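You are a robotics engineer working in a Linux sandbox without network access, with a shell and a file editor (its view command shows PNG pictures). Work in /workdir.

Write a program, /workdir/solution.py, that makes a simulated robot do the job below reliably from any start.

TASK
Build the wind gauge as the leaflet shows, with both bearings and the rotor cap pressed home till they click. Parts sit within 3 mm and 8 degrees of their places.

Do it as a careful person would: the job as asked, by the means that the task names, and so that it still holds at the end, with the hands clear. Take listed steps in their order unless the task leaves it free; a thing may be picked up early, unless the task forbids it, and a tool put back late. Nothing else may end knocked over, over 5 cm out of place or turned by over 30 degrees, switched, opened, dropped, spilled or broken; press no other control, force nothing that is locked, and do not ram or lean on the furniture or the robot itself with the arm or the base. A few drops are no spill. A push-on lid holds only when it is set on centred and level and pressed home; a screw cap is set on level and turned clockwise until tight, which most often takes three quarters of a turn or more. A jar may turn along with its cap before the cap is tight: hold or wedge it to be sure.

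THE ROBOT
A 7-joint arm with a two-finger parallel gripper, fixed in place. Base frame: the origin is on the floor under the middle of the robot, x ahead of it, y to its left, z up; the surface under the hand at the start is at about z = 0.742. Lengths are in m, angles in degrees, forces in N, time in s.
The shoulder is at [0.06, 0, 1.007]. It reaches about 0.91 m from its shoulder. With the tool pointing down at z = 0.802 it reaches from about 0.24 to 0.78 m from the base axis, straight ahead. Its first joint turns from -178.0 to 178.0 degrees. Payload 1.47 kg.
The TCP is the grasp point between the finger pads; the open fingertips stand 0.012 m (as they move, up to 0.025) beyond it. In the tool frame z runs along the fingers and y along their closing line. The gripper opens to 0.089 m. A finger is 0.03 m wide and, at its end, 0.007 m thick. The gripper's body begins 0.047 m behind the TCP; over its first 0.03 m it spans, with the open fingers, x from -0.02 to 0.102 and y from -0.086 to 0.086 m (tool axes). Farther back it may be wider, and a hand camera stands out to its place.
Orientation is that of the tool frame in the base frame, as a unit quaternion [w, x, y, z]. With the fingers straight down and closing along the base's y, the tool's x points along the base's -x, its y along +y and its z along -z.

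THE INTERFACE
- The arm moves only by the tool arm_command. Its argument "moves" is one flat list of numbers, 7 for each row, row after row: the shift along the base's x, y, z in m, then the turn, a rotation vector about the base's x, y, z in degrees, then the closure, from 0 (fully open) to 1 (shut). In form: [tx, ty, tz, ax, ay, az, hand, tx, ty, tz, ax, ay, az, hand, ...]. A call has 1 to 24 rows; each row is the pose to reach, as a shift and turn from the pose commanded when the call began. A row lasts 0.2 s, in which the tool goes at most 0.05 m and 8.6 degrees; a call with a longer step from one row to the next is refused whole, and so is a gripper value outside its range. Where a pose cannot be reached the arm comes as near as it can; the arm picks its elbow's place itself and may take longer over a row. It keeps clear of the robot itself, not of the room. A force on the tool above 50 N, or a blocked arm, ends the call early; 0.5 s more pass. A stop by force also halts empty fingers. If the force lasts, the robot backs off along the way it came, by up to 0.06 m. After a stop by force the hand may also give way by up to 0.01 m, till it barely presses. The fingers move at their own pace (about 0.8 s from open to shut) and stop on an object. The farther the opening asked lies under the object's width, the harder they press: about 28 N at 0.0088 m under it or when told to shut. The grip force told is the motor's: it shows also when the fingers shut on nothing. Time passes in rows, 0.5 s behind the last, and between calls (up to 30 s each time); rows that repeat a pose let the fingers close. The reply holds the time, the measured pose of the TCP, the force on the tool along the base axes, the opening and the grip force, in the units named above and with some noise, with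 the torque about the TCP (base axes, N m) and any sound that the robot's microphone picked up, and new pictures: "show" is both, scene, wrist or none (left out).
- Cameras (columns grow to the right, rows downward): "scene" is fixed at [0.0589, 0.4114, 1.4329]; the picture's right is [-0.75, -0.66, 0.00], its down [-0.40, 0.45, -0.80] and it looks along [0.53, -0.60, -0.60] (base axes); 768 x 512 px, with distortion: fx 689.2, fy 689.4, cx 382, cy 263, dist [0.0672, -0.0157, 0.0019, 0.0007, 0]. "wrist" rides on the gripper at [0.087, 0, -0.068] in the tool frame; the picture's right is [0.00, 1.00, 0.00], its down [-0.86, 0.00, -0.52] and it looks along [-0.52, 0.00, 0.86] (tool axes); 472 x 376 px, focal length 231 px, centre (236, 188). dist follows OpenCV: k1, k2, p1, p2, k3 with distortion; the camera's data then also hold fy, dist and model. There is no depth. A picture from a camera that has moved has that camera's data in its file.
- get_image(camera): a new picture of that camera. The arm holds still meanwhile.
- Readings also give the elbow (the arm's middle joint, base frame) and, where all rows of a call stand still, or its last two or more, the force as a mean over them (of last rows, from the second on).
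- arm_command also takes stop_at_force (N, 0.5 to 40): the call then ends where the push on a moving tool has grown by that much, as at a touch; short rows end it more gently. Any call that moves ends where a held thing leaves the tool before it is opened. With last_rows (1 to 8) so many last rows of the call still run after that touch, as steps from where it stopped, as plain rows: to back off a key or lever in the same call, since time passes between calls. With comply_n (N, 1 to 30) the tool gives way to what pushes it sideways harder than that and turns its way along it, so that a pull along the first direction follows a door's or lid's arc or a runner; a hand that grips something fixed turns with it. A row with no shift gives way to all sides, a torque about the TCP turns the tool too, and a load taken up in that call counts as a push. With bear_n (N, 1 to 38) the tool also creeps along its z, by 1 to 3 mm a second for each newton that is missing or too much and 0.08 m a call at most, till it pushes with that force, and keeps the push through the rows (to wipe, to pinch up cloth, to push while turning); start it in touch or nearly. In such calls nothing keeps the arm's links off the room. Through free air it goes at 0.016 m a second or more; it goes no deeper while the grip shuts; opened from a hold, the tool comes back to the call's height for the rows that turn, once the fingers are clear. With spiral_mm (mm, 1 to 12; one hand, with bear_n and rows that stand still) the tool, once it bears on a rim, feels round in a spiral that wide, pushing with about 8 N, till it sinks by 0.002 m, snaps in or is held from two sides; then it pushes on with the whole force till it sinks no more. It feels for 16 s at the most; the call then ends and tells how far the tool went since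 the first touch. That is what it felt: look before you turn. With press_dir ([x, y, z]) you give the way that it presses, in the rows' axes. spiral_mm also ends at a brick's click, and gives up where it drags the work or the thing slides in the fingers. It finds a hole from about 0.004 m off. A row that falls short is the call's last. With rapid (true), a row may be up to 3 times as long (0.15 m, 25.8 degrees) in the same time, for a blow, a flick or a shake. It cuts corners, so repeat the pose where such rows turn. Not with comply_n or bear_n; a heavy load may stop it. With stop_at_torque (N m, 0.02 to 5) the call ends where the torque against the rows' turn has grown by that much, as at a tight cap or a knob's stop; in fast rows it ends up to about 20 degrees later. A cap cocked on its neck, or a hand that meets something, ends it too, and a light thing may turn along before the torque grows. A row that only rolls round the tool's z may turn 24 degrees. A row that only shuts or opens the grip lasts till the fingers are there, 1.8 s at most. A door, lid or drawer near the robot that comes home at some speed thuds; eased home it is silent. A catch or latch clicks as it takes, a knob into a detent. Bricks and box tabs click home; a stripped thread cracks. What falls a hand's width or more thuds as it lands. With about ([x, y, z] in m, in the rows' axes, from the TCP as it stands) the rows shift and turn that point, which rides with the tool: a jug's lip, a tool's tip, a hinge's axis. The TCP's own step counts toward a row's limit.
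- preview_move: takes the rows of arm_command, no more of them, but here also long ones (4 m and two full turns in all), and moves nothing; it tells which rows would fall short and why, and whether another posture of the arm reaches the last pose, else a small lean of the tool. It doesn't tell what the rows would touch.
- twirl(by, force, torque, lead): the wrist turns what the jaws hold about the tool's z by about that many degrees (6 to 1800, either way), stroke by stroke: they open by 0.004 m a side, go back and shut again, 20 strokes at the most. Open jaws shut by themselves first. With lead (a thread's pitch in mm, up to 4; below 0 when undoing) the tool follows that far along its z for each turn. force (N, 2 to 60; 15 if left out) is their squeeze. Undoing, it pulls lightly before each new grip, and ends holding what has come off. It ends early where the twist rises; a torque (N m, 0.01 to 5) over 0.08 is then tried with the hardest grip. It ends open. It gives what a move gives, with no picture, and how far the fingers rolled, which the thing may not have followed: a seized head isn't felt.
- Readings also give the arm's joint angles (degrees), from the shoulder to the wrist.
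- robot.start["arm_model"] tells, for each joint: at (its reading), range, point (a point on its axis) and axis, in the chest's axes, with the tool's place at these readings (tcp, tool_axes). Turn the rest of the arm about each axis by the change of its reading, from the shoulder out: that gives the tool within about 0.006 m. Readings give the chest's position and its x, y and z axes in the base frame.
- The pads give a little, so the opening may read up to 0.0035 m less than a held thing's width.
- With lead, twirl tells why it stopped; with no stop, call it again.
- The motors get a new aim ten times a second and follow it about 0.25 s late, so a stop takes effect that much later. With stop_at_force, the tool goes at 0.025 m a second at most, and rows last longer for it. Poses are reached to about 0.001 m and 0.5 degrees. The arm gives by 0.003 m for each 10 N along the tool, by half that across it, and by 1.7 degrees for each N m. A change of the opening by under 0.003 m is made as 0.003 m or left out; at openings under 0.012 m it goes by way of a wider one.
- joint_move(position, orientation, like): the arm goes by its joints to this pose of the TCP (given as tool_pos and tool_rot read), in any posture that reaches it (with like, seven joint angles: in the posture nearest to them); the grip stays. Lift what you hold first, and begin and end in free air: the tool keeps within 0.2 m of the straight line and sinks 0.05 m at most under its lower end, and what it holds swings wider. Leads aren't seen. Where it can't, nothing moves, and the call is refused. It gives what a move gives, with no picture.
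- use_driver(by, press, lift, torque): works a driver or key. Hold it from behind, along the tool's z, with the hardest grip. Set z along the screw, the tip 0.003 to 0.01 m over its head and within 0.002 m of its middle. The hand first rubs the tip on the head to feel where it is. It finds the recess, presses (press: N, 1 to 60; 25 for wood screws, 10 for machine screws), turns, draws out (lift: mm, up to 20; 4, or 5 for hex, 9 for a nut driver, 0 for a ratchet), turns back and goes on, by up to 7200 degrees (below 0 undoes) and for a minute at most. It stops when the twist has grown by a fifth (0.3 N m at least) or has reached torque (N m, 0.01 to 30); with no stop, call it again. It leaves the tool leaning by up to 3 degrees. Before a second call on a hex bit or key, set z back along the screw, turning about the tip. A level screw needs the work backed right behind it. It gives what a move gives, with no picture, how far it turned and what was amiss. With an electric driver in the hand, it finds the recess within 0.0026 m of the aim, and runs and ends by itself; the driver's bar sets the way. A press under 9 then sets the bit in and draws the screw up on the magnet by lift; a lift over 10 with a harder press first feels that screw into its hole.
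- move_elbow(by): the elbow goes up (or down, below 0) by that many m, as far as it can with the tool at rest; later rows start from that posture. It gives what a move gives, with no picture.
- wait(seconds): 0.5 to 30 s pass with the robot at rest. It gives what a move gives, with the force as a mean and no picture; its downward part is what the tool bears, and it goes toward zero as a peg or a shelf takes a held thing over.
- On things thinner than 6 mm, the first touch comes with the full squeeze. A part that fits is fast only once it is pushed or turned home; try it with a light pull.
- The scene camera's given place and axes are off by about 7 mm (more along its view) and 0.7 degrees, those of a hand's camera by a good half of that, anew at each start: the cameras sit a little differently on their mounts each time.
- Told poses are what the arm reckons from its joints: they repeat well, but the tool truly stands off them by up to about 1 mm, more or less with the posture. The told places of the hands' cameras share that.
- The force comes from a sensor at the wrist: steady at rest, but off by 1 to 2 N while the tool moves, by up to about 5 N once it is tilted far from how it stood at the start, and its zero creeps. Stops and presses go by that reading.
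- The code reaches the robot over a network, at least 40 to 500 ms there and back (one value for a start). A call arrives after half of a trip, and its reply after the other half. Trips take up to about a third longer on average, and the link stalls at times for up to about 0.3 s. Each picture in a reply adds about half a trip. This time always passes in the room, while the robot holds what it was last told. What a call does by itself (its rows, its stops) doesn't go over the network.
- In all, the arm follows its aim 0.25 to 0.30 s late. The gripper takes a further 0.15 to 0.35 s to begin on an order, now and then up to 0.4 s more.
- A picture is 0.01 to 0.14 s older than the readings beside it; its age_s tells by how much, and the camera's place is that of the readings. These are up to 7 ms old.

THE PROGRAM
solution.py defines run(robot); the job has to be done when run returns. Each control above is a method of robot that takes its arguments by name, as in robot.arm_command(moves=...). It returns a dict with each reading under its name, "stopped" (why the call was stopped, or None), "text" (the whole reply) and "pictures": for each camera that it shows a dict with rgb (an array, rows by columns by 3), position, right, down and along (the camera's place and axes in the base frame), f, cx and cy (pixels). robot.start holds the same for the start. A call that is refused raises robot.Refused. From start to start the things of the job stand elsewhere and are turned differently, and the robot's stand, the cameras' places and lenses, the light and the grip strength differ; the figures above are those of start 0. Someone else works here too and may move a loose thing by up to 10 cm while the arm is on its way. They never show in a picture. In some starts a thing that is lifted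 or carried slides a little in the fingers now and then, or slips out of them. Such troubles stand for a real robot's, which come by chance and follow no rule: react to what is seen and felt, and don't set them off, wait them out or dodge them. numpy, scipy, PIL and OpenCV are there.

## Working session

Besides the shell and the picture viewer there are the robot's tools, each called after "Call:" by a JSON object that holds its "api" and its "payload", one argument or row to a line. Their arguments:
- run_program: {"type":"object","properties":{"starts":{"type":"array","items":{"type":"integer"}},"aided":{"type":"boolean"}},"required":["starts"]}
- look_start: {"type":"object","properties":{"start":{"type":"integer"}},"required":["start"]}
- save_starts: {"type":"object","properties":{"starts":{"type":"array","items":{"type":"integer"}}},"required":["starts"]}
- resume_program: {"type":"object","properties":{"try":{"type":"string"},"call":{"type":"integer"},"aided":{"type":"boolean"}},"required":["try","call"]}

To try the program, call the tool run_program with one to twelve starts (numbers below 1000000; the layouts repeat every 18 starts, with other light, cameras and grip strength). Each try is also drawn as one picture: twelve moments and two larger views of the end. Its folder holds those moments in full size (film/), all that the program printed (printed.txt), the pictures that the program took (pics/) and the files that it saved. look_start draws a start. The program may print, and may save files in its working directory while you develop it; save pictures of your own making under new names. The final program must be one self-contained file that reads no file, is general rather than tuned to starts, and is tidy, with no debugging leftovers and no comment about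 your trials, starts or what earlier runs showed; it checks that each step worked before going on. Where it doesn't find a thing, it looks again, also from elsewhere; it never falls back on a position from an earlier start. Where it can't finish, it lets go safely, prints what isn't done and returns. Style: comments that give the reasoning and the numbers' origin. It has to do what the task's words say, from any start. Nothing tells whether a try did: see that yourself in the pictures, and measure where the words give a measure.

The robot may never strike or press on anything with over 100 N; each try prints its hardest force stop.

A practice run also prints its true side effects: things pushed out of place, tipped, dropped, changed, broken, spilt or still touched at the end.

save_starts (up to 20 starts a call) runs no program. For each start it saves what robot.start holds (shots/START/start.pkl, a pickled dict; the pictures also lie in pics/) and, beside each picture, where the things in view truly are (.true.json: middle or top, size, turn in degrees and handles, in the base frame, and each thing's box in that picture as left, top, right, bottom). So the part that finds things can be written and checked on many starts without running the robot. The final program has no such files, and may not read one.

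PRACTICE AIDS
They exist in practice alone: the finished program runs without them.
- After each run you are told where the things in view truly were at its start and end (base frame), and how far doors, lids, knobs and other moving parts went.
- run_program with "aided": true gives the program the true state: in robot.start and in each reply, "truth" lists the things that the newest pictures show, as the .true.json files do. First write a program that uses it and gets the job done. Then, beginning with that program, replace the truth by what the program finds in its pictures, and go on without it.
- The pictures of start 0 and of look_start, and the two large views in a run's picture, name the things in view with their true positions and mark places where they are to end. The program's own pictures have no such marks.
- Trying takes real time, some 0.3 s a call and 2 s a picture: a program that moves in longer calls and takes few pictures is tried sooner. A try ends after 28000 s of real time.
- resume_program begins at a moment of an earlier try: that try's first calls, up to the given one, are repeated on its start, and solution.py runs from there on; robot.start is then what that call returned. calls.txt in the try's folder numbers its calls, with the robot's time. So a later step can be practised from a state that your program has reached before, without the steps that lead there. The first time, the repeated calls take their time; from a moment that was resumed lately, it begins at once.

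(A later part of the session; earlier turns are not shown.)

View /workdir/v/a.png

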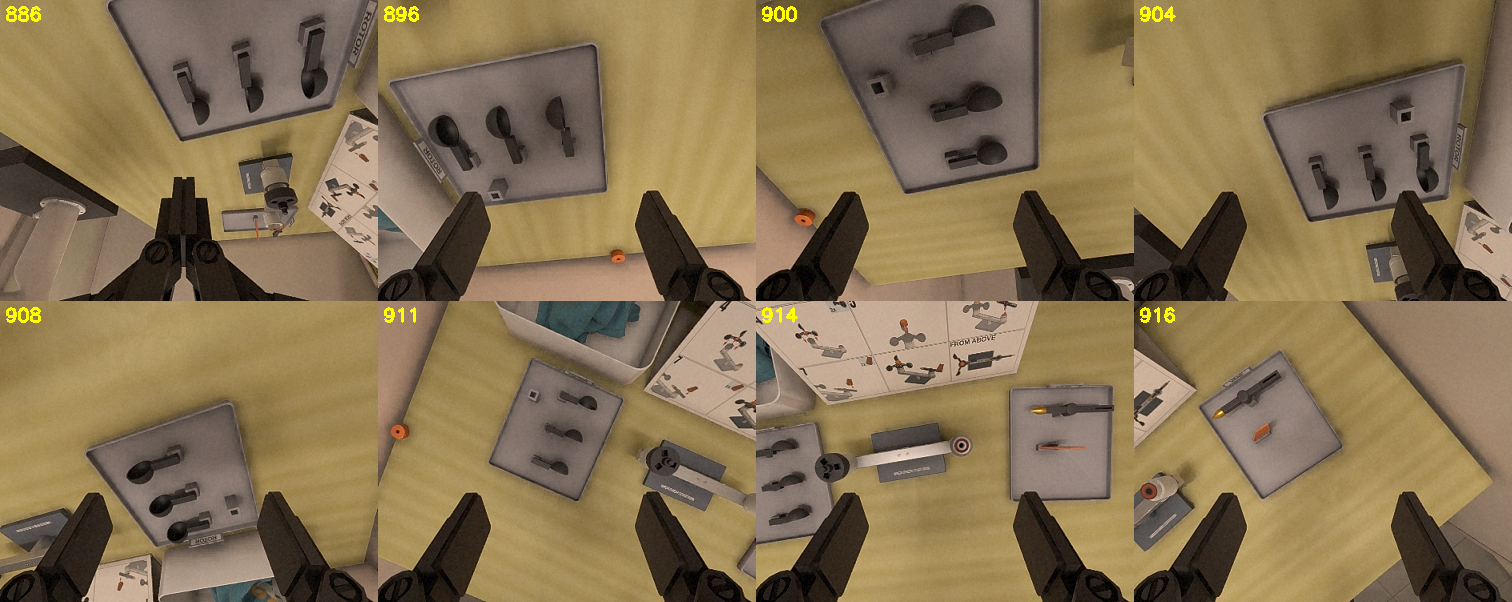

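```bash
cd /workdir && wc -l src/*.py && cat src/f_job.py
```

```text
  193 src/a_geom.py
   57 src/b_shapes.py
  170 src/c_vision.py
  188 src/d_find.py
  146 src/e_arm.py
  850 src/f_job.py
   45 src/x_dbg.py
 1649 total


# ---------------------------------------------------------------- the job

MOST_STRETCH = 0.642  # leaves the elbow bent by about 16 degrees
SEEN = 0.5            # likeness from which a thing counts as found; real ones score 0.65 to 0.95
SHOWN = 0.4           # support from which a thing is where it is expected; chance edges give 0.3


class Kind:
    """What is known about one sort of thing; lengths are given in mm.

    spots: points that show its tone. period: the turn after which it looks the same again (0 if round).
    levels: heights over the table at which its origin may rest. width: between the fingers.
    pinch: where the fingertips end on it. travel: how far it goes into its seat.
    top: for what has to be pressed home, the height of the face to press on.
    waist and rests: for a round part, the height of its rim's middle and the tilts at which it can lie.
    """

    def __init__(self, name, shape, tone, spots, period, levels,
                 width=0, pinch=(0, 0, 0), travel=0, top=0, waist=0, rests=()):
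        self.name, self.shape, self.tone, self.period, self.rests = name, shape, tone, period, rests
        self.spots, self.levels, self.pinch = np.array(spots) * MM, np.array(levels) * MM, np.array(pinch) * MM
        self.width, self.travel, self.top, self.waist = width * MM, travel * MM, top * MM, waist * MM

    def without_spin(self, doubt):
        """No picture tells a round thing's turn about its axis."""
        return (*doubt[:5], doubt[5] if self.period else 0)


WRIST = wrist_shape()
FLOORS = (4, 0, 13)  # a tray's floor, the table, the stand's plate
STAND = Kind('stand', stand_shape(), pale, [(x, 0, 62) for x in (0, -60, -30, 30, 60)], 180, [0])
BEARING = Kind('bearing', bearing_shape(), steel, [(0, 0, 14)], 0, FLOORS,
               width=30, pinch=(0, 0, 6), travel=4, top=14, waist=7, rests=(0, 90, 180))
HUB = Kind('hub', hub_shape(), black, [(0, 0, 0), (18, 0, -4), (-9, 16, -4), (-9, -16, -4)], 120, [52],
           width=48, pinch=(0, 0, -19), travel=25, waist=-8, rests=(0, 55, 138))
SCOOP = Kind('scoop', scoop_shape(), black, [(45, 6, 5), (55, 12, 5), (66, 6, 5), (30, 0, 5), (0, 0, 5)], 360, [20],
             width=12, pinch=(17, 0, 2.5), travel=11.6)
CAP = Kind('cap', cap_shape(), orange, [(0, 0, 15)], 0, FLOORS,
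           width=30, pinch=(0, 0, 3.5), travel=6.5, top=16, waist=7, rests=(0, 90, 180))
VANE = Kind('vane', vane_shape(), black, [(x, 0, 12) for x in (0, -40, -20, 20, 40, 60, 78)], 360, [35],
            width=24, pinch=(0, 0, 1.5), travel=25)
FIN = Kind('fin', fin_shape(), orange, [(14, 0, 25), (-10, 0, 7), (18, 0, 7), (18, 0, 48), (32, 0, 48)], 360, [16],
           width=3, pinch=(12, 0, 10), travel=9.5)


class Step:
    """One part's place: seat is its pose in its parent's frame once it is set in."""

    def __init__(self, name, kind, parent, seat):
        self.name, self.kind, self.parent, self.seat = name, kind, parent, seat


# The leaflet's steps 2 to 7. Bearings and cap stop 1 mm short of home until they are pressed.
STEPS = [Step('rotor bearing', BEARING, 'stand', shift(-0.110, 0, 0.088)),
         Step('vane bearing', BEARING, 'stand', shift(0.110, 0, 0.088)),
         Step('hub', HUB, 'stand', shift(-0.110, 0, 0.1195)),
         Step('first scoop', SCOOP, 'hub', shift(0.0135)),
         Step('second scoop', SCOOP, 'hub', turn(z=-120) @ shift(0.0135)),
         Step('third scoop', SCOOP, 'hub', turn(z=120) @ shift(0.0135)),
         Step('cap', CAP, 'hub', shift(z=0.0115)),
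         Step('vane', VANE, 'stand', shift(0.110, 0, 0.1030)),
         Step('fin', FIN, 'vane', shift(0.0623, 0, 0.0181))]
STEP_NAMED = {step.name: step for step in STEPS}

# Rounds of overview pictures, as (distance from the shoulder, azimuth) of the spot under the camera.
# They show 0.4 m to either side, so the hand can stay over the middle of the bench and away from the walls.
SWEEPS = [[(0.60, 25), (0.60, -8), (0.60, -40)],
          [(0.44, -45), (0.44, -8), (0.44, 30)],
          [(0.68, 18), (0.68, -14), (0.68, -33)]]


def within_reach(tool, limit=0.63):
    """The pose, drawn in toward the shoulder as far as the arm's length demands."""
    inward = unit((SHOULDER - tool[:3, 3]) * [1, 1, 0])
    for _ in range(200):
        if stretch(tool) <= limit:
            break
        tool = shift(*2 * MM * inward) @ tool
    return tool


def at_height(tool, z):
    return shift(z=z - tool[2, 3]) @ tool


def ahead_of(tool):
    """The level direction from the fingers toward the camera."""
    return np.cross(UP, tool[:3, 1])


def level(pose):
    return upright(pose[:3, 3], yaw_of(pose))


def lowest(shape, pose):
    return apply(pose, shape.corners())[:, 2].min()


def apart(a, b):
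    """The distance between places as seen from above."""
    return np.linalg.norm((a - b)[..., :2], axis=-1)


def around(place, radius):
    return lambda places: apart(places, place) < radius


def pad_places(slant, *stances):
    """Places of the fingertips against a round part's middle that hold it well and stay 1.5 mm off the ground.

    The pads touch its rim along a line 12 mm long that slants against the fingers. Each stance is a lean
    and the height of the part's middle. Yields how many mm of that line a place misses, and the place.
    """
    line = np.arange(-5.5, 6)[:, None] * [np.sin(np.radians(slant)), -np.cos(np.radians(slant))]
    leans, heights = np.radians([lean for lean, _ in stances]), np.array([height for _, height in stances]) / MM
    for across in (-10, -5, 0, 5, 10):
        room = np.min((heights - 1.5 + across * np.sin(leans) - 15 * np.abs(np.sin(leans))) / np.cos(leans))
        for deep in {min(room, 1), min(room, 6)}:
            missed = np.sum((np.abs(line[:, 0] - across) > 12.5) | (line[:, 1] > deep - 1))
            if missed <= 7:
                yield missed, shift(across * MM, 0, deep * MM)


def ways_to_lay(kind, pose):
    """Ways to take a round part at that pose and lay it down at the origin: upright, on its side or upside down.

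    The fingers close level and across the part's axis, so a change of their lean tips the part. Between
    -30 and 60 degrees of lean the hand clears the table, which allows a quarter turn in one go.
    Yields how poor the hold is, the width gripped, and the tool's pose for taking and for laying down.
    """
    centre, tilt = apply(pose, kind.waist * UP), tilt_of(pose)
    above = centre[2] - lowest(kind.shape, pose)
    heights = {rest: -lowest(kind.shape, turn(y=rest) @ shift(z=-kind.waist)) for rest in kind.rests}
    toward, leans = np.degrees(np.arctan2(pose[1, 2], pose[0, 2])), range(-30, 71, 10)
    if abs(wrap(tilt, 90)) < 8:
        tilt = 90 * round(tilt / 90)
    lies = [(toward, tilt), (toward + 180, -tilt)] if tilt % 180 else product(range(0, 360, 10), {tilt, -tilt})
    # The hub's rim stands so high that it can also be taken askew, which brings more of the table into reach.
    skews = (0, -20, 20, -40, 40) if kind is HUB and tilt % 180 else (0,)
    for (side, tipped), lean, rest, skew in product(lies, leans, heights, skews):
        new_lean = lean + tipped - np.copysign(rest, tipped)
        least, most = (0, 40) if kind is HUB and rest == 0 else (-30, 60)
        if least <= new_lean <= most:
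            askew = shift(*centre) @ turn(*skew * pose[:3, 2]) @ tool_pose([0, 0, 0], side, lean)
            room = above - abs(askew[2, 1]) * (kind.width / 2 + 0.013)
            for missed, tips in pad_places(lean + tipped, (lean, room), (new_lean, heights[rest])):
                hold = tips @ shift(z=-finger_tip(kind.width))
                yield (missed + abs(tips[0, 3]) / (8 * MM) + abs(skew) / 10, kind.width,
                       askew @ hold, tool_pose(heights[rest] * UP, 180, new_lean) @ hold)
    if tilt == 90 and kind.top:  # it may have rolled against something, which leaves only its faces free
        for side, lean, across in product((toward + 90, toward - 90), leans, (-5, 0, 5)):
            hold = shift(across * MM, 0, -finger_tip(kind.top))
            if across * lean >= 0 or abs(lean) < 40:
                yield (abs(across) / 8, kind.top,
                       tool_pose(centre, side, lean) @ hold, tool_pose(heights[90] * UP, 90) @ hold)


class Bench:
    """What is known of the table and of the gauge on it, and how to get about and look there."""

    def __init__(self, robot):
        self.arm = Arm(robot)
        self.mount = np.eye(4)  # the hand camera's true pose in the frame of its told one
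        self.table = 0.742      # the task's figure, until the stand has been measured
        self.built = {}         # the stand and the parts on it, by name
        self.held = None        # the part that was gripped last
        self.overviews = []

    # ---- getting about

    def gauge_points(self):
        return np.vstack([apply(body.pose, np.vstack([body.shape.points, body.shape.corners()]))
                          for body in self.built.values()])

    def gauge_top(self):
        return self.gauge_points()[:, 2].max() if self.built else self.table

    def safe_height(self):
        """The TCP's height for crossing the bench. A part is carried low, 25 mm over the gauge."""
        if self.arm.holding is None:
            return max(self.gauge_top(), self.table + 0.14) + 0.05
        return self.gauge_top() + 0.025 + self.arm.aim[2, 3] - lowest(self.held.shape, self.arm.aim @ self.held.pose)

    def clearance(self, shape, pose):
        """How far a shape at that pose stays from the gauge."""
        corners = apply(pose, shape.corners())
        return min(shape.distance(apply(inv(pose), self.gauge_points())),
                   *(body.shape.distance(apply(inv(body.pose), corners)) for body in self.built.values()))

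    def on_bench(self, places):
        """Which places lie in the working area: a tray's width and a bit to either side of the stand."""
        x, y, _ = apply(inv(self.built['stand'].pose), places).T
        return (np.abs(x) < 0.52) & (np.abs(y + 0.1) < 0.35) & (apart(places, SHOULDER) < 0.92)

    def rise(self, height):
        if self.arm.aim[2, 3] < height - 5 * MM:
            self.arm.travel(within_reach(at_height(self.arm.aim, height), MOST_STRETCH))

    def go_over(self, goal):
        """Rise, cross at a safe height and come down to the goal."""
        arm, height = self.arm, self.safe_height()
        swing = np.linalg.norm(rotvec(goal @ inv(arm.aim)))
        if apart(goal[:3, 3], arm.aim[:3, 3]) > 0.05 or swing > 20:
            self.rise(height)
            if arm.twisted():
                self.rise(height + 0.08)
                with suppress(Trouble):  # if that is refused, the straight way is still open
                    arm.swing_to(within_reach(at_height(goal, height + 0.08)))
            if goal[2, 3] < height - 5 * MM:
                arm.travel(within_reach(at_height(goal, height), MOST_STRETCH))
        arm.travel(goal)

    def viewpoint(self, target, distance, side=0.0, lean=31.0):
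        """A pose that aims the camera at the target; side counts from the direction away from the robot.

        The camera is tipped by 31 degrees on the hand, so with that lean it looks straight down.
        """
        tool = tool_pose([0, 0, 0], bearing_of(target) + side, lean)
        return within_reach(shift(*(target - apply(tool @ self.arm.lens, [0, 0, distance]))) @ tool)

    def look_at(self, target, distance, side=0.0, lean=31.0):
        self.go_over(self.viewpoint(target, distance, side, lean))
        return self.arm.look()

    def look_twice(self, place):
        """Two views from either side of a place, so that heights show and nothing is seen only edge-on."""
        frame = upright([*place[:2], self.table], bearing_of(place))
        height = max(self.safe_height() - self.table, 0.19) + 0.10
        return [self.look_at(apply(frame, [-0.09, y, 0]), height, lean=14) for y in (0.08, -0.08)]

    def look_closely(self, place):
        return [self.look_at(place, 0.19, side, lean) for side, lean in ((-60, 20), (0, 5))]

    def look_round(self, place):
        """Slanting views from four sides, so that some see past the gauge; the TCP stays 4 cm above that."""
        distance = (self.gauge_top() + 0.04 - self.arm.lens[2, 3] - place[2]) / self.arm.lens[2, 2]
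        return [self.look_at(place, max(distance, 0.18), side, 0) for side in (-130, -45, 45, 130)]

    def spot_on_table(self, distance, azimuth):
        return apply(upright([*SHOULDER[:2], self.table], azimuth), [distance, 0, 0])

    def survey(self, sweep):
        self.overviews = [self.look_at(self.spot_on_table(*spot), 0.42, lean=28) for spot in sweep]
        return self.overviews

    # ---- the stand

    def find_stand(self):
        self.arm.grip(FULL_WIDTH)
        self.arm.swing_to(self.viewpoint(self.spot_on_table(*SWEEPS[0][0]), 0.42, lean=28))
        for sweep in SWEEPS:
            self.survey(sweep)
            found = []
            for view in self.overviews:  # one by one, since they do not agree before the camera is calibrated
                for pose in search(STAND, [shift(z=self.table)], view, self.mount, around(SHOULDER, 0.9), 3, 6):
                    stand = Body(STAND.shape, pose)
                    fit([(stand, (8, 8, 15, 0, 0, 4))], [view], self.mount, reaches=(6, 5, 4, 3, 3, 2, 2))
                    shown = len(visible_edges(stand, view, self.mount)[0]) / len(STAND.shape.points)
                    found.append((support(stand, [view], self.mount) * min(shown / 0.4, 1), stand))
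            print('stand', [round(s, 2) for s, _ in found])  # DBG
            for score, stand in sorted(found, key=lambda pair: -pair[0])[:1]:
                # The SPEED end is the left one for someone who faces the leaflet from the robot's side.
                if wrap(yaw_of(stand.pose) - bearing_of(stand.pose[:3, 3])) > 0:
                    stand.pose = stand.pose @ turn(z=180)
                if score > SEEN and self.calibrate(stand.pose):
                    return
        raise Trouble('the stand was not found')

    def calibrate(self, rough):
        """Views of the stand from all round give its pose and the camera's true place on the hand."""
        spots = [(0, 0.25, 0, 25), (-0.08, 0.18, 80, 0), (-0.08, 0.19, 150, -20), (0.08, 0.18, 0, 0),
                 (0.08, 0.18, -80, 10), (0.06, 0.19, -150, -15), (0, 0.24, -70, 45)]
        taken = [(abs(side), self.look_at(apply(rough, [x, 0, 0.092]), distance, side, lean))
                 for x, distance, side, lean in spots]
        views = [view for _, view in sorted(taken, key=lambda pair: pair[0])]
        for guess in ((0, 0), (0.009, 0), (-0.009, 0), (0, 0.009), (0, -0.009)):
            stand, mount = Body(STAND.shape, rough), shift(*guess)
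            free = [(stand, (10, 10, 10, 0, 0, 5))]
            fit(free, views[:1], mount, reaches=(12, 8, 6, 4, 3))
< truncated lines 291-592 >
...  self.arm.grip(FULL_WIDTH)
        for _ in range(2):
            part = Body(step.kind.shape, self.built[step.parent].pose @ step.seat)
            views = self.look_closely(part.middle())
            if self.refit_gauge(views, step.parent, [part]):
                break
            self.find_gauge_again()
        return self.sits(step, views)

    def press(self, step):
        """Push a bearing or the cap home with the shut fingertips; True once it has clicked."""
        arm, part = self.arm, self.built[step.name]

        def over(gap):
            top = apply(part.pose, step.kind.top * UP)
            return tool_pose(top + (finger_tip(0) + gap) * UP, bearing_of(top))

        arm.grip(0)
        self.go_over(over(0.03))
        if not self.refit_gauge([arm.look()], 'stand'):
            self.find_gauge_again()
            self.go_over(over(0.03))
        start = over(2 * MM)
        inward, across = unit((SHOULDER - start[:3, 3]) * [1, 1, 0]), self.built['stand'].pose[:3, 1]
        arm.travel(start, step=0.01)
        arm.rest(3)
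        free = arm.force
        arm.nudge(-3 * MM * UP)
        for _ in range(12):
            force = arm.force - free
            if 'snap' in ' '.join(arm.sounds) or force[2] > 40 or np.linalg.norm((start - arm.tool)[:3, 3]) > 8 * MM:
                break
            # The loaded arm creeps outward, which is made up for. Along the gauge the fingers do not give way:
            # the housings overhang the plate, and their friction keeps the stand from tipping.
            arm.nudge(0.15 * MM * (force @ across) * across + (3 if force[2] < 30 else 1.5) * MM * (0.2 * inward - UP))
        print('  press', force.round(0), arm.sounds, ((arm.tool - start)[:3, 3] / MM).round(1))  # DBG
        arm.travel(start, step=0.005)
        arm.travel(shift(z=0.03) @ start)
        return 'snap' in ' '.join(arm.sounds)

    # ---- a round part that has fallen

    def locate_fallen(self, kind, views, wanted):
        """As locate, but for a part that may lie at any tilt, and on the gauge as well as beside it."""
        gauge = cKDTree(self.gauge_points())
        tilts = [turn(x=angle) for angle in (0, 25, 52, 90, 135, 155, 180) if angle <= 90 or kind is not BEARING]
        # Table or tray, the stand's plate, arm and housings, a bearing, the rotor.
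        floors = self.table + MM * np.array([2, 13, 62, 90, 101, 125])
        rests = [shift(z=floor - lowest(kind.shape, tilt)) @ tilt
                 for tilt in tilts for floor in floors[floors < self.gauge_top()]]

        def possible(places):
            borne = (places[:, 2] < self.table + 0.05) | (gauge.query(places, distance_upper_bound=0.03)[0] < 0.03)
            return wanted(places) & borne

        others = self.places[kind] + [body.middle() for body in self.built.values() if body.shape is kind.shape]
        found = []
        for score, body in locate(kind, rests, views, self.mount, possible, self.built.values(), (3, 3, 3, 8, 8, 8)):
            shown = max(len(visible_edges(body, view, self.mount)[0]) for view in views) / len(kind.shape.points)
            if shown > 0.35 and all(np.linalg.norm(body.middle() - other) > 0.01 for other in others):
                if kind is HUB:  # it may lie among the black scoops, so its tone counts for less than its edges
                    score = np.sqrt(score * support(body, views, self.mount, self.built.values()))
                found.append((score, body))
        print('  fallen', sorted([round(s, 2) for s, _ in found])[:-5:-1], end='')  # DBG
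        return sorted(found, key=lambda pair: -pair[0])

    def find_fallen(self, kind, place):
        """The part and views of it: first where it was last, then all over, then under the gauge's ends."""
        if np.linalg.norm(self.gauge_points() - place, axis=1).min() > 0.02:
            place = np.array([*place[:2], self.table])
        ends = [apply(self.built['stand'].pose, [x, 0, 0]) for x in (-0.09, 0.09)]
        searches = [(self.look_round, spot, around(spot, 0.2)) for spot in (place, *ends)]
        searches[1:1] = [(self.survey, sweep, self.on_bench) for sweep in SWEEPS]
        for look, where, wanted in searches:
            views = look(where)
            likely = [pair for pair in self.locate_fallen(kind, views, wanted) if pair[0] > SHOWN]
            for score, part in sorted(likely, key=lambda pair: apart(pair[1].middle(), place) - pair[0])[:3]:
                close = views
                if where is not place or np.linalg.norm(part.middle() - place) > 0.05:
                    close = self.look_round(part.middle())
                    found = self.locate_fallen(kind, close, around(part.middle(), 0.04))
                    score, part = found[0] if found else (0, None)
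                if score > SEEN:
                    truth(self.arm, kind.name, part.pose); print('  tilt', round(tilt_of(part.pose)), apply(inv(self.built['stand'].pose), part.middle()).round(3))  # DBG
                    return part, close
        raise Hopeless(f'the {kind.name} was not found again')

    def free_spot(self):
        """A pose on the bare table in front of the stand, clear of the rotor by half the hand's width."""
        return self.built['stand'].pose @ shift(y=-0.18)

    def plan_turn(self, kind, part, views, blocked):
        """The width and the tool's pose for taking a fallen part, and its pose once laid on the free spot."""
        spot, floor = self.free_spot(), lowest(kind.shape, part.pose)
        share, choices = clutter(part, views, self.mount), []
        for poor, width, grasp, end in ways_to_lay(kind, part.pose):
            laid = spot @ end @ inv(grasp) @ part.pose
            side, lean = split_pose(grasp)[5], 180 - tilt_of(grasp)
            swing = side - bearing_of(grasp[:3, 3])
            if apart(part.middle(), spot[:3, 3]) < 0.05:
                cost = tilt_of(laid) + abs(swing - 90) / 10  # in the open; a sideways lean suits the wrist best
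            else:
                x, y, _ = apply(grasp, finger_tip(width) * UP)
                cost = tilt_of(laid) / 9 + lean / 2 + abs(swing) / 30 + 600 * share(upright([x, y, floor + 4 * MM], side), width)
            cost += 2 * poor + sum(50 * (grasp[:3, 1] @ pose[:3, 1]) ** 8 for pose in blocked)
            cost += sum(50 * np.exp(-np.linalg.norm(rotvec(grasp @ inv(pose))) / 20) for pose in blocked)
            if abs(swing) < 155:
                choices.append((cost, width, grasp, laid))
        hands = {width: hand_shape(width + 0.012) for width in (kind.width, kind.top)}
        for cost, width, grasp, laid in sorted(choices, key=lambda choice: choice[0]):
            way = [shift(z=up) @ grasp @ shift(z=-back)
                   for back, up in ((0, 0), (0.02, 0), (0.045, 0), (0.07, 0), (0.07, 0.03), (0.07, 0.06))]
            if (all(stretch(tool) < MOST_STRETCH for tool in way[:4])
                    and all(self.clearance(hands[width], tool) > 2 * MM for tool in way)
                    and all(self.clearance(WRIST, tool) > 6 * MM for tool in way)
                    and all(self.clearance(kind.shape, tool @ inv(grasp) @ part.pose) > 0 for tool in way[1:])):
                print('  turn', round(cost), round(width * 1000), split_pose(grasp)[3:].round(), (apply(inv(grasp), part.middle()) / MM).round(), round(tilt_of(laid)))  # DBG
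                return width, grasp, laid
        raise Hopeless(f'the fingers cannot get at the {kind.name}')

    def take_fallen(self, kind, part, width, grasp):
        """Go in and out along the fingers, since the part may lie under the gauge."""
        arm, held, back = self.arm, inv(grasp) @ part.pose, grasp @ shift(z=-0.07)
        arm.grip(width + 0.012)
        self.go_over(within_reach(at_height(back, max(back[2, 3], self.safe_height())), MOST_STRETCH))
        arm.travel(back, stop_at_force=8)
        try:
            arm.travel(grasp @ shift(z=-0.03), stop_at_force=6)
            fit([(part, (1, 1, 0.3, 0, 0, 0))], [arm.look()], self.mount, self.built.values(), reaches=(3, 2, 2, 1.5))
            truth(arm, kind.name, part.pose)  # DBG
            arm.rest(3)
            grasp, free = part.pose @ inv(held), arm.force
            if arm.move(grasp, stop_at_force=4):  # a tray's rim leaves just enough of a flat part to hold
                if apply(inv(arm.tool) @ part.pose, kind.waist * UP)[2] > finger_tip(width) + 4.5 * MM:
                    raise Trouble('something is in the way of the fingers')
                arm.nudge(-1.5 * MM * grasp[:3, 2])
            self.close_on(kind, part.pose, width)
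            arm.nudge(-0.01 * grasp[:3, 2])
            print('  turn weight', (free - arm.force)[2].round(2))  # DBG
            if (free - arm.force)[2] > 1.3:  # a part weighs under 0.5 N, a tray over 2 N
                arm.nudge(0.01 * grasp[:3, 2])
                arm.grip(width + 0.012)
                raise Trouble('something else was caught in the fingers too')
        finally:
            arm.travel(back, step=0.008)

    def recover(self, step, place, up):
        """Get a fallen part upright into the fingers, turning it over on the free spot as often as it takes.

        A bearing's faces look alike, so up tells which way its upper face is taken to point.
        """
        kind, blocked = step.kind, []
        for _ in range(8):
            part, views = self.find_fallen(kind, place)
            if kind is BEARING and part.pose[:3, 2] @ up < 0:
                part.pose = part.pose @ shift(z=kind.top) @ turn(x=180)
            if kind is HUB:
                spun = [part.pose @ turn(z=spin) for spin in range(0, kind.period, 6)]
                fit_best(part, spun, (1, 1, 1, 3, 3, 5), views, self.mount, self.built.values())
            place = part.middle()
            if apart(place, self.free_spot()[:3, 3]) < 0.05 and tilt_of(part.pose) < 15:
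                self.places[kind].insert(0, place)
                return self.pick(step)
            width, grasp, laid = self.plan_turn(kind, part, views, blocked)
            self.arm.last_held = place
            try:
                self.take_fallen(kind, part, width, grasp)
                if kind is HUB and tilt_of(laid) < 15:  # it cannot stand on its shaft, so it stays in the hand
                    return
                self.set_down(kind, laid)
                up, blocked = laid[:3, 2], []
            except Trouble as trouble:
                print(f'Picking up the {kind.name}: {trouble}.')
                blocked.append(grasp)
            self.let_go(kind)
            place = self.arm.last_held
        raise Hopeless(f'the {kind.name} could not be stood upright')

    # ---- the steps

    def do(self, step):
        """Set the step's part in, see that it sits, and press it home if it has to click."""
        arm, kind = self.arm, step.kind
        arm.sounds = []
        astray, up = None, UP  # astray: about where a round part has come to lie, anyhow
        for attempt in range(6):
            arm.last_held = None
            try:
                if astray is None:
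                    self.pick(step)
                else:
                    self.recover(step, astray, up)
                self.place(step)
            except Trouble as trouble:
                print(f'{step.name}: {trouble}.')
                dump(self)  # DBG
                self.let_go(kind)
            if arm.last_held is None:
                if kind.rests and attempt > 0 and astray is None:
                    astray, self.places[kind] = [*self.places[kind], self.free_spot()[:3, 3]][0], []
            elif not self.inspect(step):
                if kind.rests:
                    astray, up = arm.last_held, UP
                else:
                    self.places[kind].insert(0, arm.last_held)
            elif not kind.top or self.press(step) or self.press(step):
                return arm.grip(FULL_WIDTH)
            else:  # a bearing that lies upside down does not click
                print(f'{step.name}: no click, so it is taken out again.')
                arm.grip(FULL_WIDTH)
                astray, up = self.built.pop(step.name).middle(), -UP
        raise Hopeless(f'the {step.name} could not be set in')

    def true_up(self, step, handle):
        """Rotor and vane spin freely. Turn one by the handle step's part if it is not as the leaflet shows."""
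        for _ in range(4):
            views = self.look_closely(self.family(step.name)[-1].middle())
            if not self.refit_gauge(views, 'stand'):
                self.find_gauge_again()
                continue
            self.respin(step.name, views)
            pose = self.built[step.name].pose
            off = wrap(yaw_of(self.built['stand'].pose) - yaw_of(pose), step.kind.period)
            print('  true up', step.name, round(off, 1), [round(support(b, views, self.mount, self.built.values()), 2) for b in self.family(step.name)])  # DBG
            if abs(off) < 4.5:  # the task allows 8 degrees, and the parts on it have some play
                return views
            part = self.built[handle.name]
            tool = level(part.pose) @ self.plan_grasp(handle, part, views)
            self.arm.grip(handle.kind.width + 0.018)
            self.go_over(within_reach(shift(z=0.07) @ tool, MOST_STRETCH))
            self.arm.travel(tool, stop_at_force=6)
            self.arm.grip(0)
            axle, off = shift(*pose[:3, 3]), np.clip(off, -40, 40)
            self.arm.send([axle @ turn(z=angle) @ inv(axle) @ tool for angle in np.linspace(0, off, 12)])
            self.note_pose(step.name, pose @ turn(z=off))
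            self.let_go(handle.kind)
        raise Trouble(f'the {step.name} could not be turned into line')

    def build(self):
        self.find_stand()
        for step in STEPS:
            print('==', step.name, self.arm.reply['clock'])  # DBG
            self.do(step)
            self.done.append(step)
        for name, handle in (('hub', 'cap'), ('vane', 'vane')):
            views = self.true_up(STEP_NAMED[name], STEP_NAMED[handle])
            for step in STEPS:
                if step.parent == name and not self.sits(step, views) and not self.inspect(step):
                    self.done.remove(step)

    def withdraw(self):
        """Leave the hand empty, open and well clear, over the bare table."""
        waiting = [step.kind for step in STEPS if step not in self.done]
        self.let_go(waiting[0] if waiting else FIN)
        if self.built:
            x, y, _ = self.free_spot()[:3, 3]
            self.go_over(tool_pose([x, y, self.table + 0.3], bearing_of([x, y])))


def run(robot):
    builder = Builder(robot)
    for stage in (builder.build, builder.withdraw):
        try:
            stage()
        except (Trouble, Hopeless) as trouble:
            print(f'Stopped: {trouble}.')
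    undone = [step.name for step in STEPS if step not in builder.done]
    print(f'Not done: {", ".join(undone)}.' if undone else 'All parts of the wind gauge are in place.')
```

```bash
cd /workdir && sed -n 288,596p src/f_job.py
```

```text
                self.mount, self.table, self.built['stand'] = mount, stand.pose[2, 3], stand
                return True
        return False

    def family(self, name):
        """A built thing and all that sits on it."""
        children = [step.name for step in STEPS if step.parent == name and step.name in self.built]
        return [self.built[name], *(body for child in children for body in self.family(child))]

    def note_pose(self, name, pose):
        change = pose @ inv(self.built[name].pose)
        for body in self.family(name):
            body.pose = change @ body.pose

    def refit(self, name, doubt, views, extra=()):
        """Measure a built thing anew; returns how well it shows in the last view that has enough of it in sight."""
        body = Body(self.built[name].shape, self.built[name].pose)
        scene = [*extra, *(other for other in self.built.values() if other is not self.built[name])]
        telling = [view for view in views if len(visible_edges(body, view, self.mount, scene)[0]) > 100]
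        fit([(body, doubt)], views, self.mount, scene)
        score = support(body, telling[-1:] or views, self.mount, scene)
        print('  ', name, round(score, 2), len(telling), ((body.pose - self.built[name].pose)[:2, 3] / MM).round(1), end='')  # DBG
        if score > SHOWN and telling:
            self.note_pose(name, body.pose)
        return score

    def refit_gauge(self, views, name, extra=()):
        """Measure the stand and then the named thing on it; False if that is not where it was."""
        score = self.refit('stand', (3, 3, 0.3, 0, 0, 2), views, extra)
        if name != 'stand':
            score = self.refit(name, (1.5, 1.5, 0.3, 2, 2, 5), views, extra)
        return score > SHOWN

    def find_gauge_again(self):
        """The stand is loose and may have been moved, and rotor and vane may have spun on it."""
        before = self.built['stand'].pose
        views = self.look_twice(before[:3, 3])
        found = locate(STAND, [shift(z=self.table)], views, self.mount, around(before[:3, 3], 0.2))
        if not found or found[0][0] < SHOWN:
            raise Trouble('the stand is no longer to be seen')
        pose = level(found[0][1].pose)
        self.note_pose('stand', pose @ turn(z=180 * (abs(yaw_of(pose @ inv(before))) > 90)))
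        for name in {'hub', 'vane'} & set(self.built):
            self.respin(name, views)

    def respin(self, name, views):
        """Find the turn of the hub or the vane in its bearing; what sits on it shows that best."""
        pose, period = self.built[name].pose, STEP_NAMED[name].kind.period
        whole = Body(Shape(), pose)
        for body in self.family(name):
            whole.shape.include(body.shape, inv(pose) @ body.pose)
        starts = [pose @ turn(z=spin) for spin in np.arange(-period / 2, period / 2, 3)]
        fit_best(whole, starts, (1.5, 1.5, 0.3, 2, 2, 5), views, self.mount, ())
        self.note_pose(name, whole.pose)
        print('  respin', name, round(yaw_of(whole.pose @ inv(pose)), 1), round(support(whole, views, self.mount), 2))  # DBG


class Builder(Bench):
    def __init__(self, robot):
        super().__init__(robot)
        self.places = {}        # for each kind, where loose ones were seen
        self.taken_from = None  # the held part's pose before it was lifted
        self.done = []

    # ---- taking a part

    def locate(self, kind, views, wanted):
        rests = [shift(z=self.table + height) for height in kind.levels]
        return locate(kind, rests, views, self.mount, wanted, self.built.values())

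    def find(self, kind):
        """A loose part of that kind and the views that show it: first where one was seen, then all over."""
        for sweep in (None, *SWEEPS):
            if sweep:
                self.survey(sweep)
            if sweep or kind not in self.places:
                found = self.locate(kind, self.overviews, self.on_bench)[:4]
                print('  places', [round(s, 2) for s, _ in found])  # DBG
                # Of like parts the farthest comes first: it needs a lean that only the first seats allow.
                order = [(score < 0.8 * found[0][0], -np.hypot(*body.middle()[:2]), tuple(body.middle()))
                         for score, body in found if score > 0.35]
                self.places[kind] = [np.array(place) for _, _, place in sorted(order)]
            while self.places[kind]:
                place = self.places[kind].pop(0)
                views = self.look_twice(place)
                found = self.locate(kind, views, around(place, 0.16))
                print('  found', [round(s, 2) for s, _ in found[:5]], end='')  # DBG
                parts = [body for score, body in found if score > max(SEEN, 0.85 * found[0][0])]
                if parts:
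                    parts.sort(key=lambda body: apart(body.middle(), place))
                    self.places[kind][:0] = [body.middle() for body in parts]
                    return parts[0], views
        raise (Trouble if kind.rests else Hopeless)(f'no upright {kind.name} was found')

    def seated(self, step, held):
        """The tool's pose with the part, held as given, in its seat; and the way out of the seat."""
        seat = self.built[step.parent].pose @ step.seat
        spare = bearing_of(seat[:3, 3]) - split_pose(seat @ inv(held))[5]  # the turn that would face the camera outward
        if step.kind.period:
            spare -= wrap(spare, step.kind.period)
        return seat @ turn(z=spare) @ inv(held), seat[:3, 2]

    def plan_grasp(self, step, part, views):
        """The tool's pose in the part's frame: as upright as the arm's reach allows, here and at the seat."""
        kind = step.kind
        if kind is SCOOP:
            choices = [(abs(lean), 180, lean) for lean in range(-39, 40, 3)]
        elif kind is FIN:
            choices = [(abs(lean + 6), 180, lean) for lean in range(-24, 13, 3)]
            choices += [(20 + abs(lean), 0, lean) for lean in range(-12, 40, 3)]
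        elif kind is VANE:
            choices = [(lean + side ** 2 / 4, side, lean) for lean in range(0, 52, 3) for side in (0, 6, 12, 22)]
        else:
            share, choices = clutter(part, views, self.mount), []
            for off in (0,) if kind is HUB else range(-90, 91, 15):
                side = bearing_of(part.pose[:3, 3]) + off - yaw_of(part.pose)
                cost = abs(off) / 10 + 600 * share(level(part.pose) @ upright(4 * MM * UP, side))
                choices += [(cost + abs(lean - 9 * (kind is HUB)), side, lean) for lean in range(0, 43, 3)]
        for _, side, lean in sorted(choices):
            # A leaning pad's corner dips, and on the vane's boss that corner has to stay near the middle.
            dip = 0.013 * abs(np.sin(np.radians(lean)))
            pinch = kind.pinch + apply(turn(z=side), [dip * (kind is VANE), 0, dip])
            grasp = tool_pose(pinch, side, lean) @ shift(z=-finger_tip(kind.width))
            ends = level(part.pose) @ grasp, self.seated(step, inv(grasp))[0]
            if any(stretch(shift(z=z) @ tool) > MOST_STRETCH for tool in ends for z in (0, 0.04)):
                continue
            if min(self.clearance(WRIST, tool) for tool in ends) > 13 * MM:
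                print('  grasp', round(side), lean, [round(stretch(e), 3) for e in ends], [round(self.clearance(WRIST, e), 3) for e in ends])  # DBG
                return grasp
        raise Trouble(f'the {kind.name} is out of reach')

    def close_on(self, kind, pose, width):
        """Shut the fingers on a part at that pose, and check by their opening that they have it."""
        arm = self.arm
        arm.grip(0)
        if abs(arm.width - width + 0.5 * MM) > 2 * MM:
            arm.grip(max(arm.width + 4 * MM, width + 0.012))
            raise Trouble(f'the fingers did not close on the {kind.name}')
        arm.holding, self.taken_from = arm.width, pose
        held = inv(arm.tool) @ pose
        self.held = Body(kind.shape, shift(y=-apply(held, kind.waist * UP)[1]) @ held, held=True)  # they centre it
        self.places[kind] = [place for place in self.places[kind] if apart(place, Body(kind.shape, pose).middle()) > 0.03]
        inhand(self, kind, self.held, arm.look(), 'grip')  # DBG

    def pick(self, step):
        """Find a part for this step and grip it."""
        arm, kind = self.arm, step.kind
        part, views = self.find(kind)
        truth(arm, kind.name, part.pose)  # DBG
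        grasp = self.plan_grasp(step, part, views)
        self.go_over(within_reach(shift(z=0.07) @ level(part.pose) @ grasp, MOST_STRETCH))
        arm.grip(kind.width + 0.018)
        free = np.multiply((1, 1, 2), kind.period > 0)
        for heights in ((0.03, 0), (0,)):  # it may be moved until the last moment, so look before each move
            views.append(arm.look())
            fit([(part, (1.5, 1.5, 0.1, *free))], views[-1:], self.mount)
            if likeness(kind, part, views[-1:], self.mount) < 0.3:
                raise Trouble(f'the {kind.name} is not where it was')
            fit([(part, (1.5, 1.5, 1.5, *free))], views, self.mount)  # only several views tell its height
            fit([(part, (1.5, 1.5, 0.1, *free))], views[-1:], self.mount, reaches=(3, 2, 2, 1.5))
            print('  near', round(likeness(kind, part, views[-1:], self.mount), 2), end=''); truth(arm, kind.name, part.pose)  # DBG
            for height in heights:
                arm.travel(shift(z=height) @ level(part.pose) @ grasp, stop_at_force=6)
        arm.trim(level(part.pose) @ grasp, 0.4 * MM, 3)
        if kind is VANE and grasp[0, 1] > np.sin(np.radians(15)):
            # So far askew the pads meet the bar and hold badly. Turn the vane in its holder and begin again.
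            arm.grip(0)
            arm.travel(level(part.pose) @ turn(z=12) @ grasp, swing=2)
            self.let_go(kind)
            self.pick(step)
        else:
            self.close_on(kind, level(part.pose), kind.width)

    def track(self, kind, view):
        """Measure anew how the part sits in the fingers, out of which it may have slid by several mm.

        One camera cannot tell a shift along its line of sight, so the place across the fingers is kept.
        The fin is seen edge-on and shows no slide at all; its depth is felt when it goes in.
        """
        pitch = {FIN: 0.2, SCOOP: 0.4}.get(kind, 1.5)
        doubt = kind.without_spin((0.1, 0.5, 0.1 if kind is FIN else 2, 0.5, pitch, 4 if kind is HUB else 1))
        starts = [shift(z=slide * MM) @ self.held.pose @ turn(z=spin)
                  for slide in ((0,) if kind is FIN else (0, 2, 4, 6, -2))
                  for spin in {HUB: (0, -6, 6), VANE: (0, -3, 3)}.get(kind, (0,))]
        fit_best(self.held, starts, doubt, [view], self.mount, self.built.values())
        inhand(self, kind, self.held, view, 'over')  # DBG

    # ---- setting it in

    def line_up(self, step):
        """Hover over the seat, measuring part and seat in the same pictures; False if the seat has gone."""
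        views = []
        stops = [(0.02, 0), (0.006, 0)]
        if step.kind in (VANE, FIN):  # these hide what they go into, so the first look is from beside and behind it
            stops.insert(0, (0.02, 0.04))
        for gap, aside in stops:
            goal, axis = self.seated(step, self.held.pose)
            away = -aside * (self.built['stand'].pose[:3, 1] + ahead_of(goal))
            self.go_over(shift(*axis * (step.kind.travel + gap) + away) @ goal)
            views.append(self.arm.look())
            if not self.refit_gauge(views, step.parent, [self.held]):
                return False
            self.track(step.kind, views[-1])
        return True

    def insert(self, kind, goal, axis):
        """Feel the part into its seat; True if it went all the way."""
        arm = self.arm
        start = shift(*axis * (kind.travel + (4 if kind is FIN else 2) * MM)) @ goal
        arm.travel(start)
        arm.trim(start)
        arm.rest(4)
        free = arm.force
        out = ''  # DBG
        stuck, deepest = 0, np.inf
        for _ in range(60):
            force = arm.force - free
            push = force @ axis
            side = force - push * axis
            miss = (arm.tool - goal)[:3, 3]
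            left = miss @ axis
            out += f' {np.round(miss / MM, 1)}F{force.round(1)}' if np.linalg.norm(force) > 1.2 else ' .'  # DBG
            if push > 3 and left < 1.5 * MM:
                print('  in', out)  # DBG
                return True
            stuck += push > 2.5
            if left < deepest - 0.3 * MM:
                stuck, deepest = 0, left
            if stuck > 4 or left < -8 * MM:
                break
            give = unit(side) * min(0.35 * MM * max(np.linalg.norm(side) - 0.4, 0), 0.7 * MM)
            entered = kind.travel - left > 3 * MM
            down = np.clip(left, 1.2 * MM, 4 * MM) if entered and push < 1 else 1.2 * MM
            arm.nudge(give - axis * (down if push < 3 else 0))
        print('  FAILED' if left > min(kind.travel / 2, 5 * MM) else '  SHORT', out)  # DBG
        return push > 2.5 and left < min(kind.travel / 2, 5 * MM)  # a part that slid in the fingers arrives early

    def place(self, step):
        arm, kind = self.arm, step.kind
        arm.travel(shift(z=0.04) @ arm.aim, step=0.006)
        # The chamfers catch 1.2 mm. What the pictures leave most in doubt is the place along the line of sight.
        pecks = (0, 0), (0, 0), (0, 0), (-1.3, 0), (1.3, 0), (0, 1.3), (0, -1.3), (-2.6, 0), (2.6, 0)
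        for count, (ahead, across) in enumerate(pecks):
            if count == 2:  # two misses: the seat may not be where it is thought to be
                self.find_gauge_again()
            if not self.line_up(step):
                self.find_gauge_again()
                continue
            goal, axis = self.seated(step, self.held.pose)
            offset = (ahead * ahead_of(goal) + across * goal[:3, 1]) * MM
            if self.insert(kind, shift(*offset) @ goal, axis):
                return self.release(kind)
        raise Trouble(f'the {step.name} does not go in')

    def release(self, kind):
        arm = self.arm
        arm.nudge(1.5 * MM * UP)  # takes off the push
        arm.grip(arm.width + 0.012)
        arm.travel(arm.aim @ shift(z=-0.06 if kind is FIN else -0.03), step=0.01)

    def set_down(self, kind, pose):
        goal = pose @ inv(self.held.pose)
        self.go_over(shift(z=0.04) @ goal)
        self.insert(kind, goal, UP)
        self.release(kind)

    def let_go(self, kind):
        """Put a part that is still held back where it came from, and take the open hand up."""
        arm = self.arm
        try:
            if arm.holding is not None:
                self.set_down(kind, self.taken_from)
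        except Trouble as trouble:
            print(f'Putting the {kind.name} back: {trouble}.')
        if arm.closure == 1:
            arm.grip(arm.width + 0.012)
        self.rise(self.safe_height())
        arm.grip(FULL_WIDTH)

    def sits(self, step, views):
        """Whether the views show the step's part in its seat; if so it is noted as built."""
        kind, seat = step.kind, self.built[step.parent].pose @ step.seat
        self.built.pop(step.name, None)
        part, doubt = Body(kind.shape, seat), kind.without_spin((2, 2, 1, 3, 3, 5))
        spins = range(-30, 31, 3) if kind in (HUB, VANE) else (0,)  # these turn freely in their bearings
        fit_best(part, [seat @ turn(z=spin) for spin in spins], doubt, views, self.mount, self.built.values())
        fit([(part, doubt)], views, self.mount, self.built.values())
        off = inv(seat) @ part.pose
        score = likeness(kind, part, views, self.mount, self.built.values())
        print('  result', show(off), round(score, 2), end=''); truth(self.arm, step.kind.name, part.pose)  # DBG
        if score > SHOWN and np.linalg.norm(off[:3, 3]) < 3 * MM and tilt_of(off) < (12 if kind is SCOOP else 8):
            self.built[step.name] = part
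        return step.name in self.built

    def inspect(self, step):
        self.arm.grip(FULL_WIDTH)
        for _ in range(2):
            part = Body(step.kind.shape, self.built[step.parent].pose @ step.seat)
            views = self.look_closely(part.middle())
            if self.refit_gauge(views, step.parent, [part]):
                break
            self.find_gauge_again()
        return self.sits(step, views)

    def press(self, step):
        """Push a bearing or the cap home with the shut fingertips; True once it has clicked."""
        arm, part = self.arm, self.built[step.name]

        def over(gap):
```

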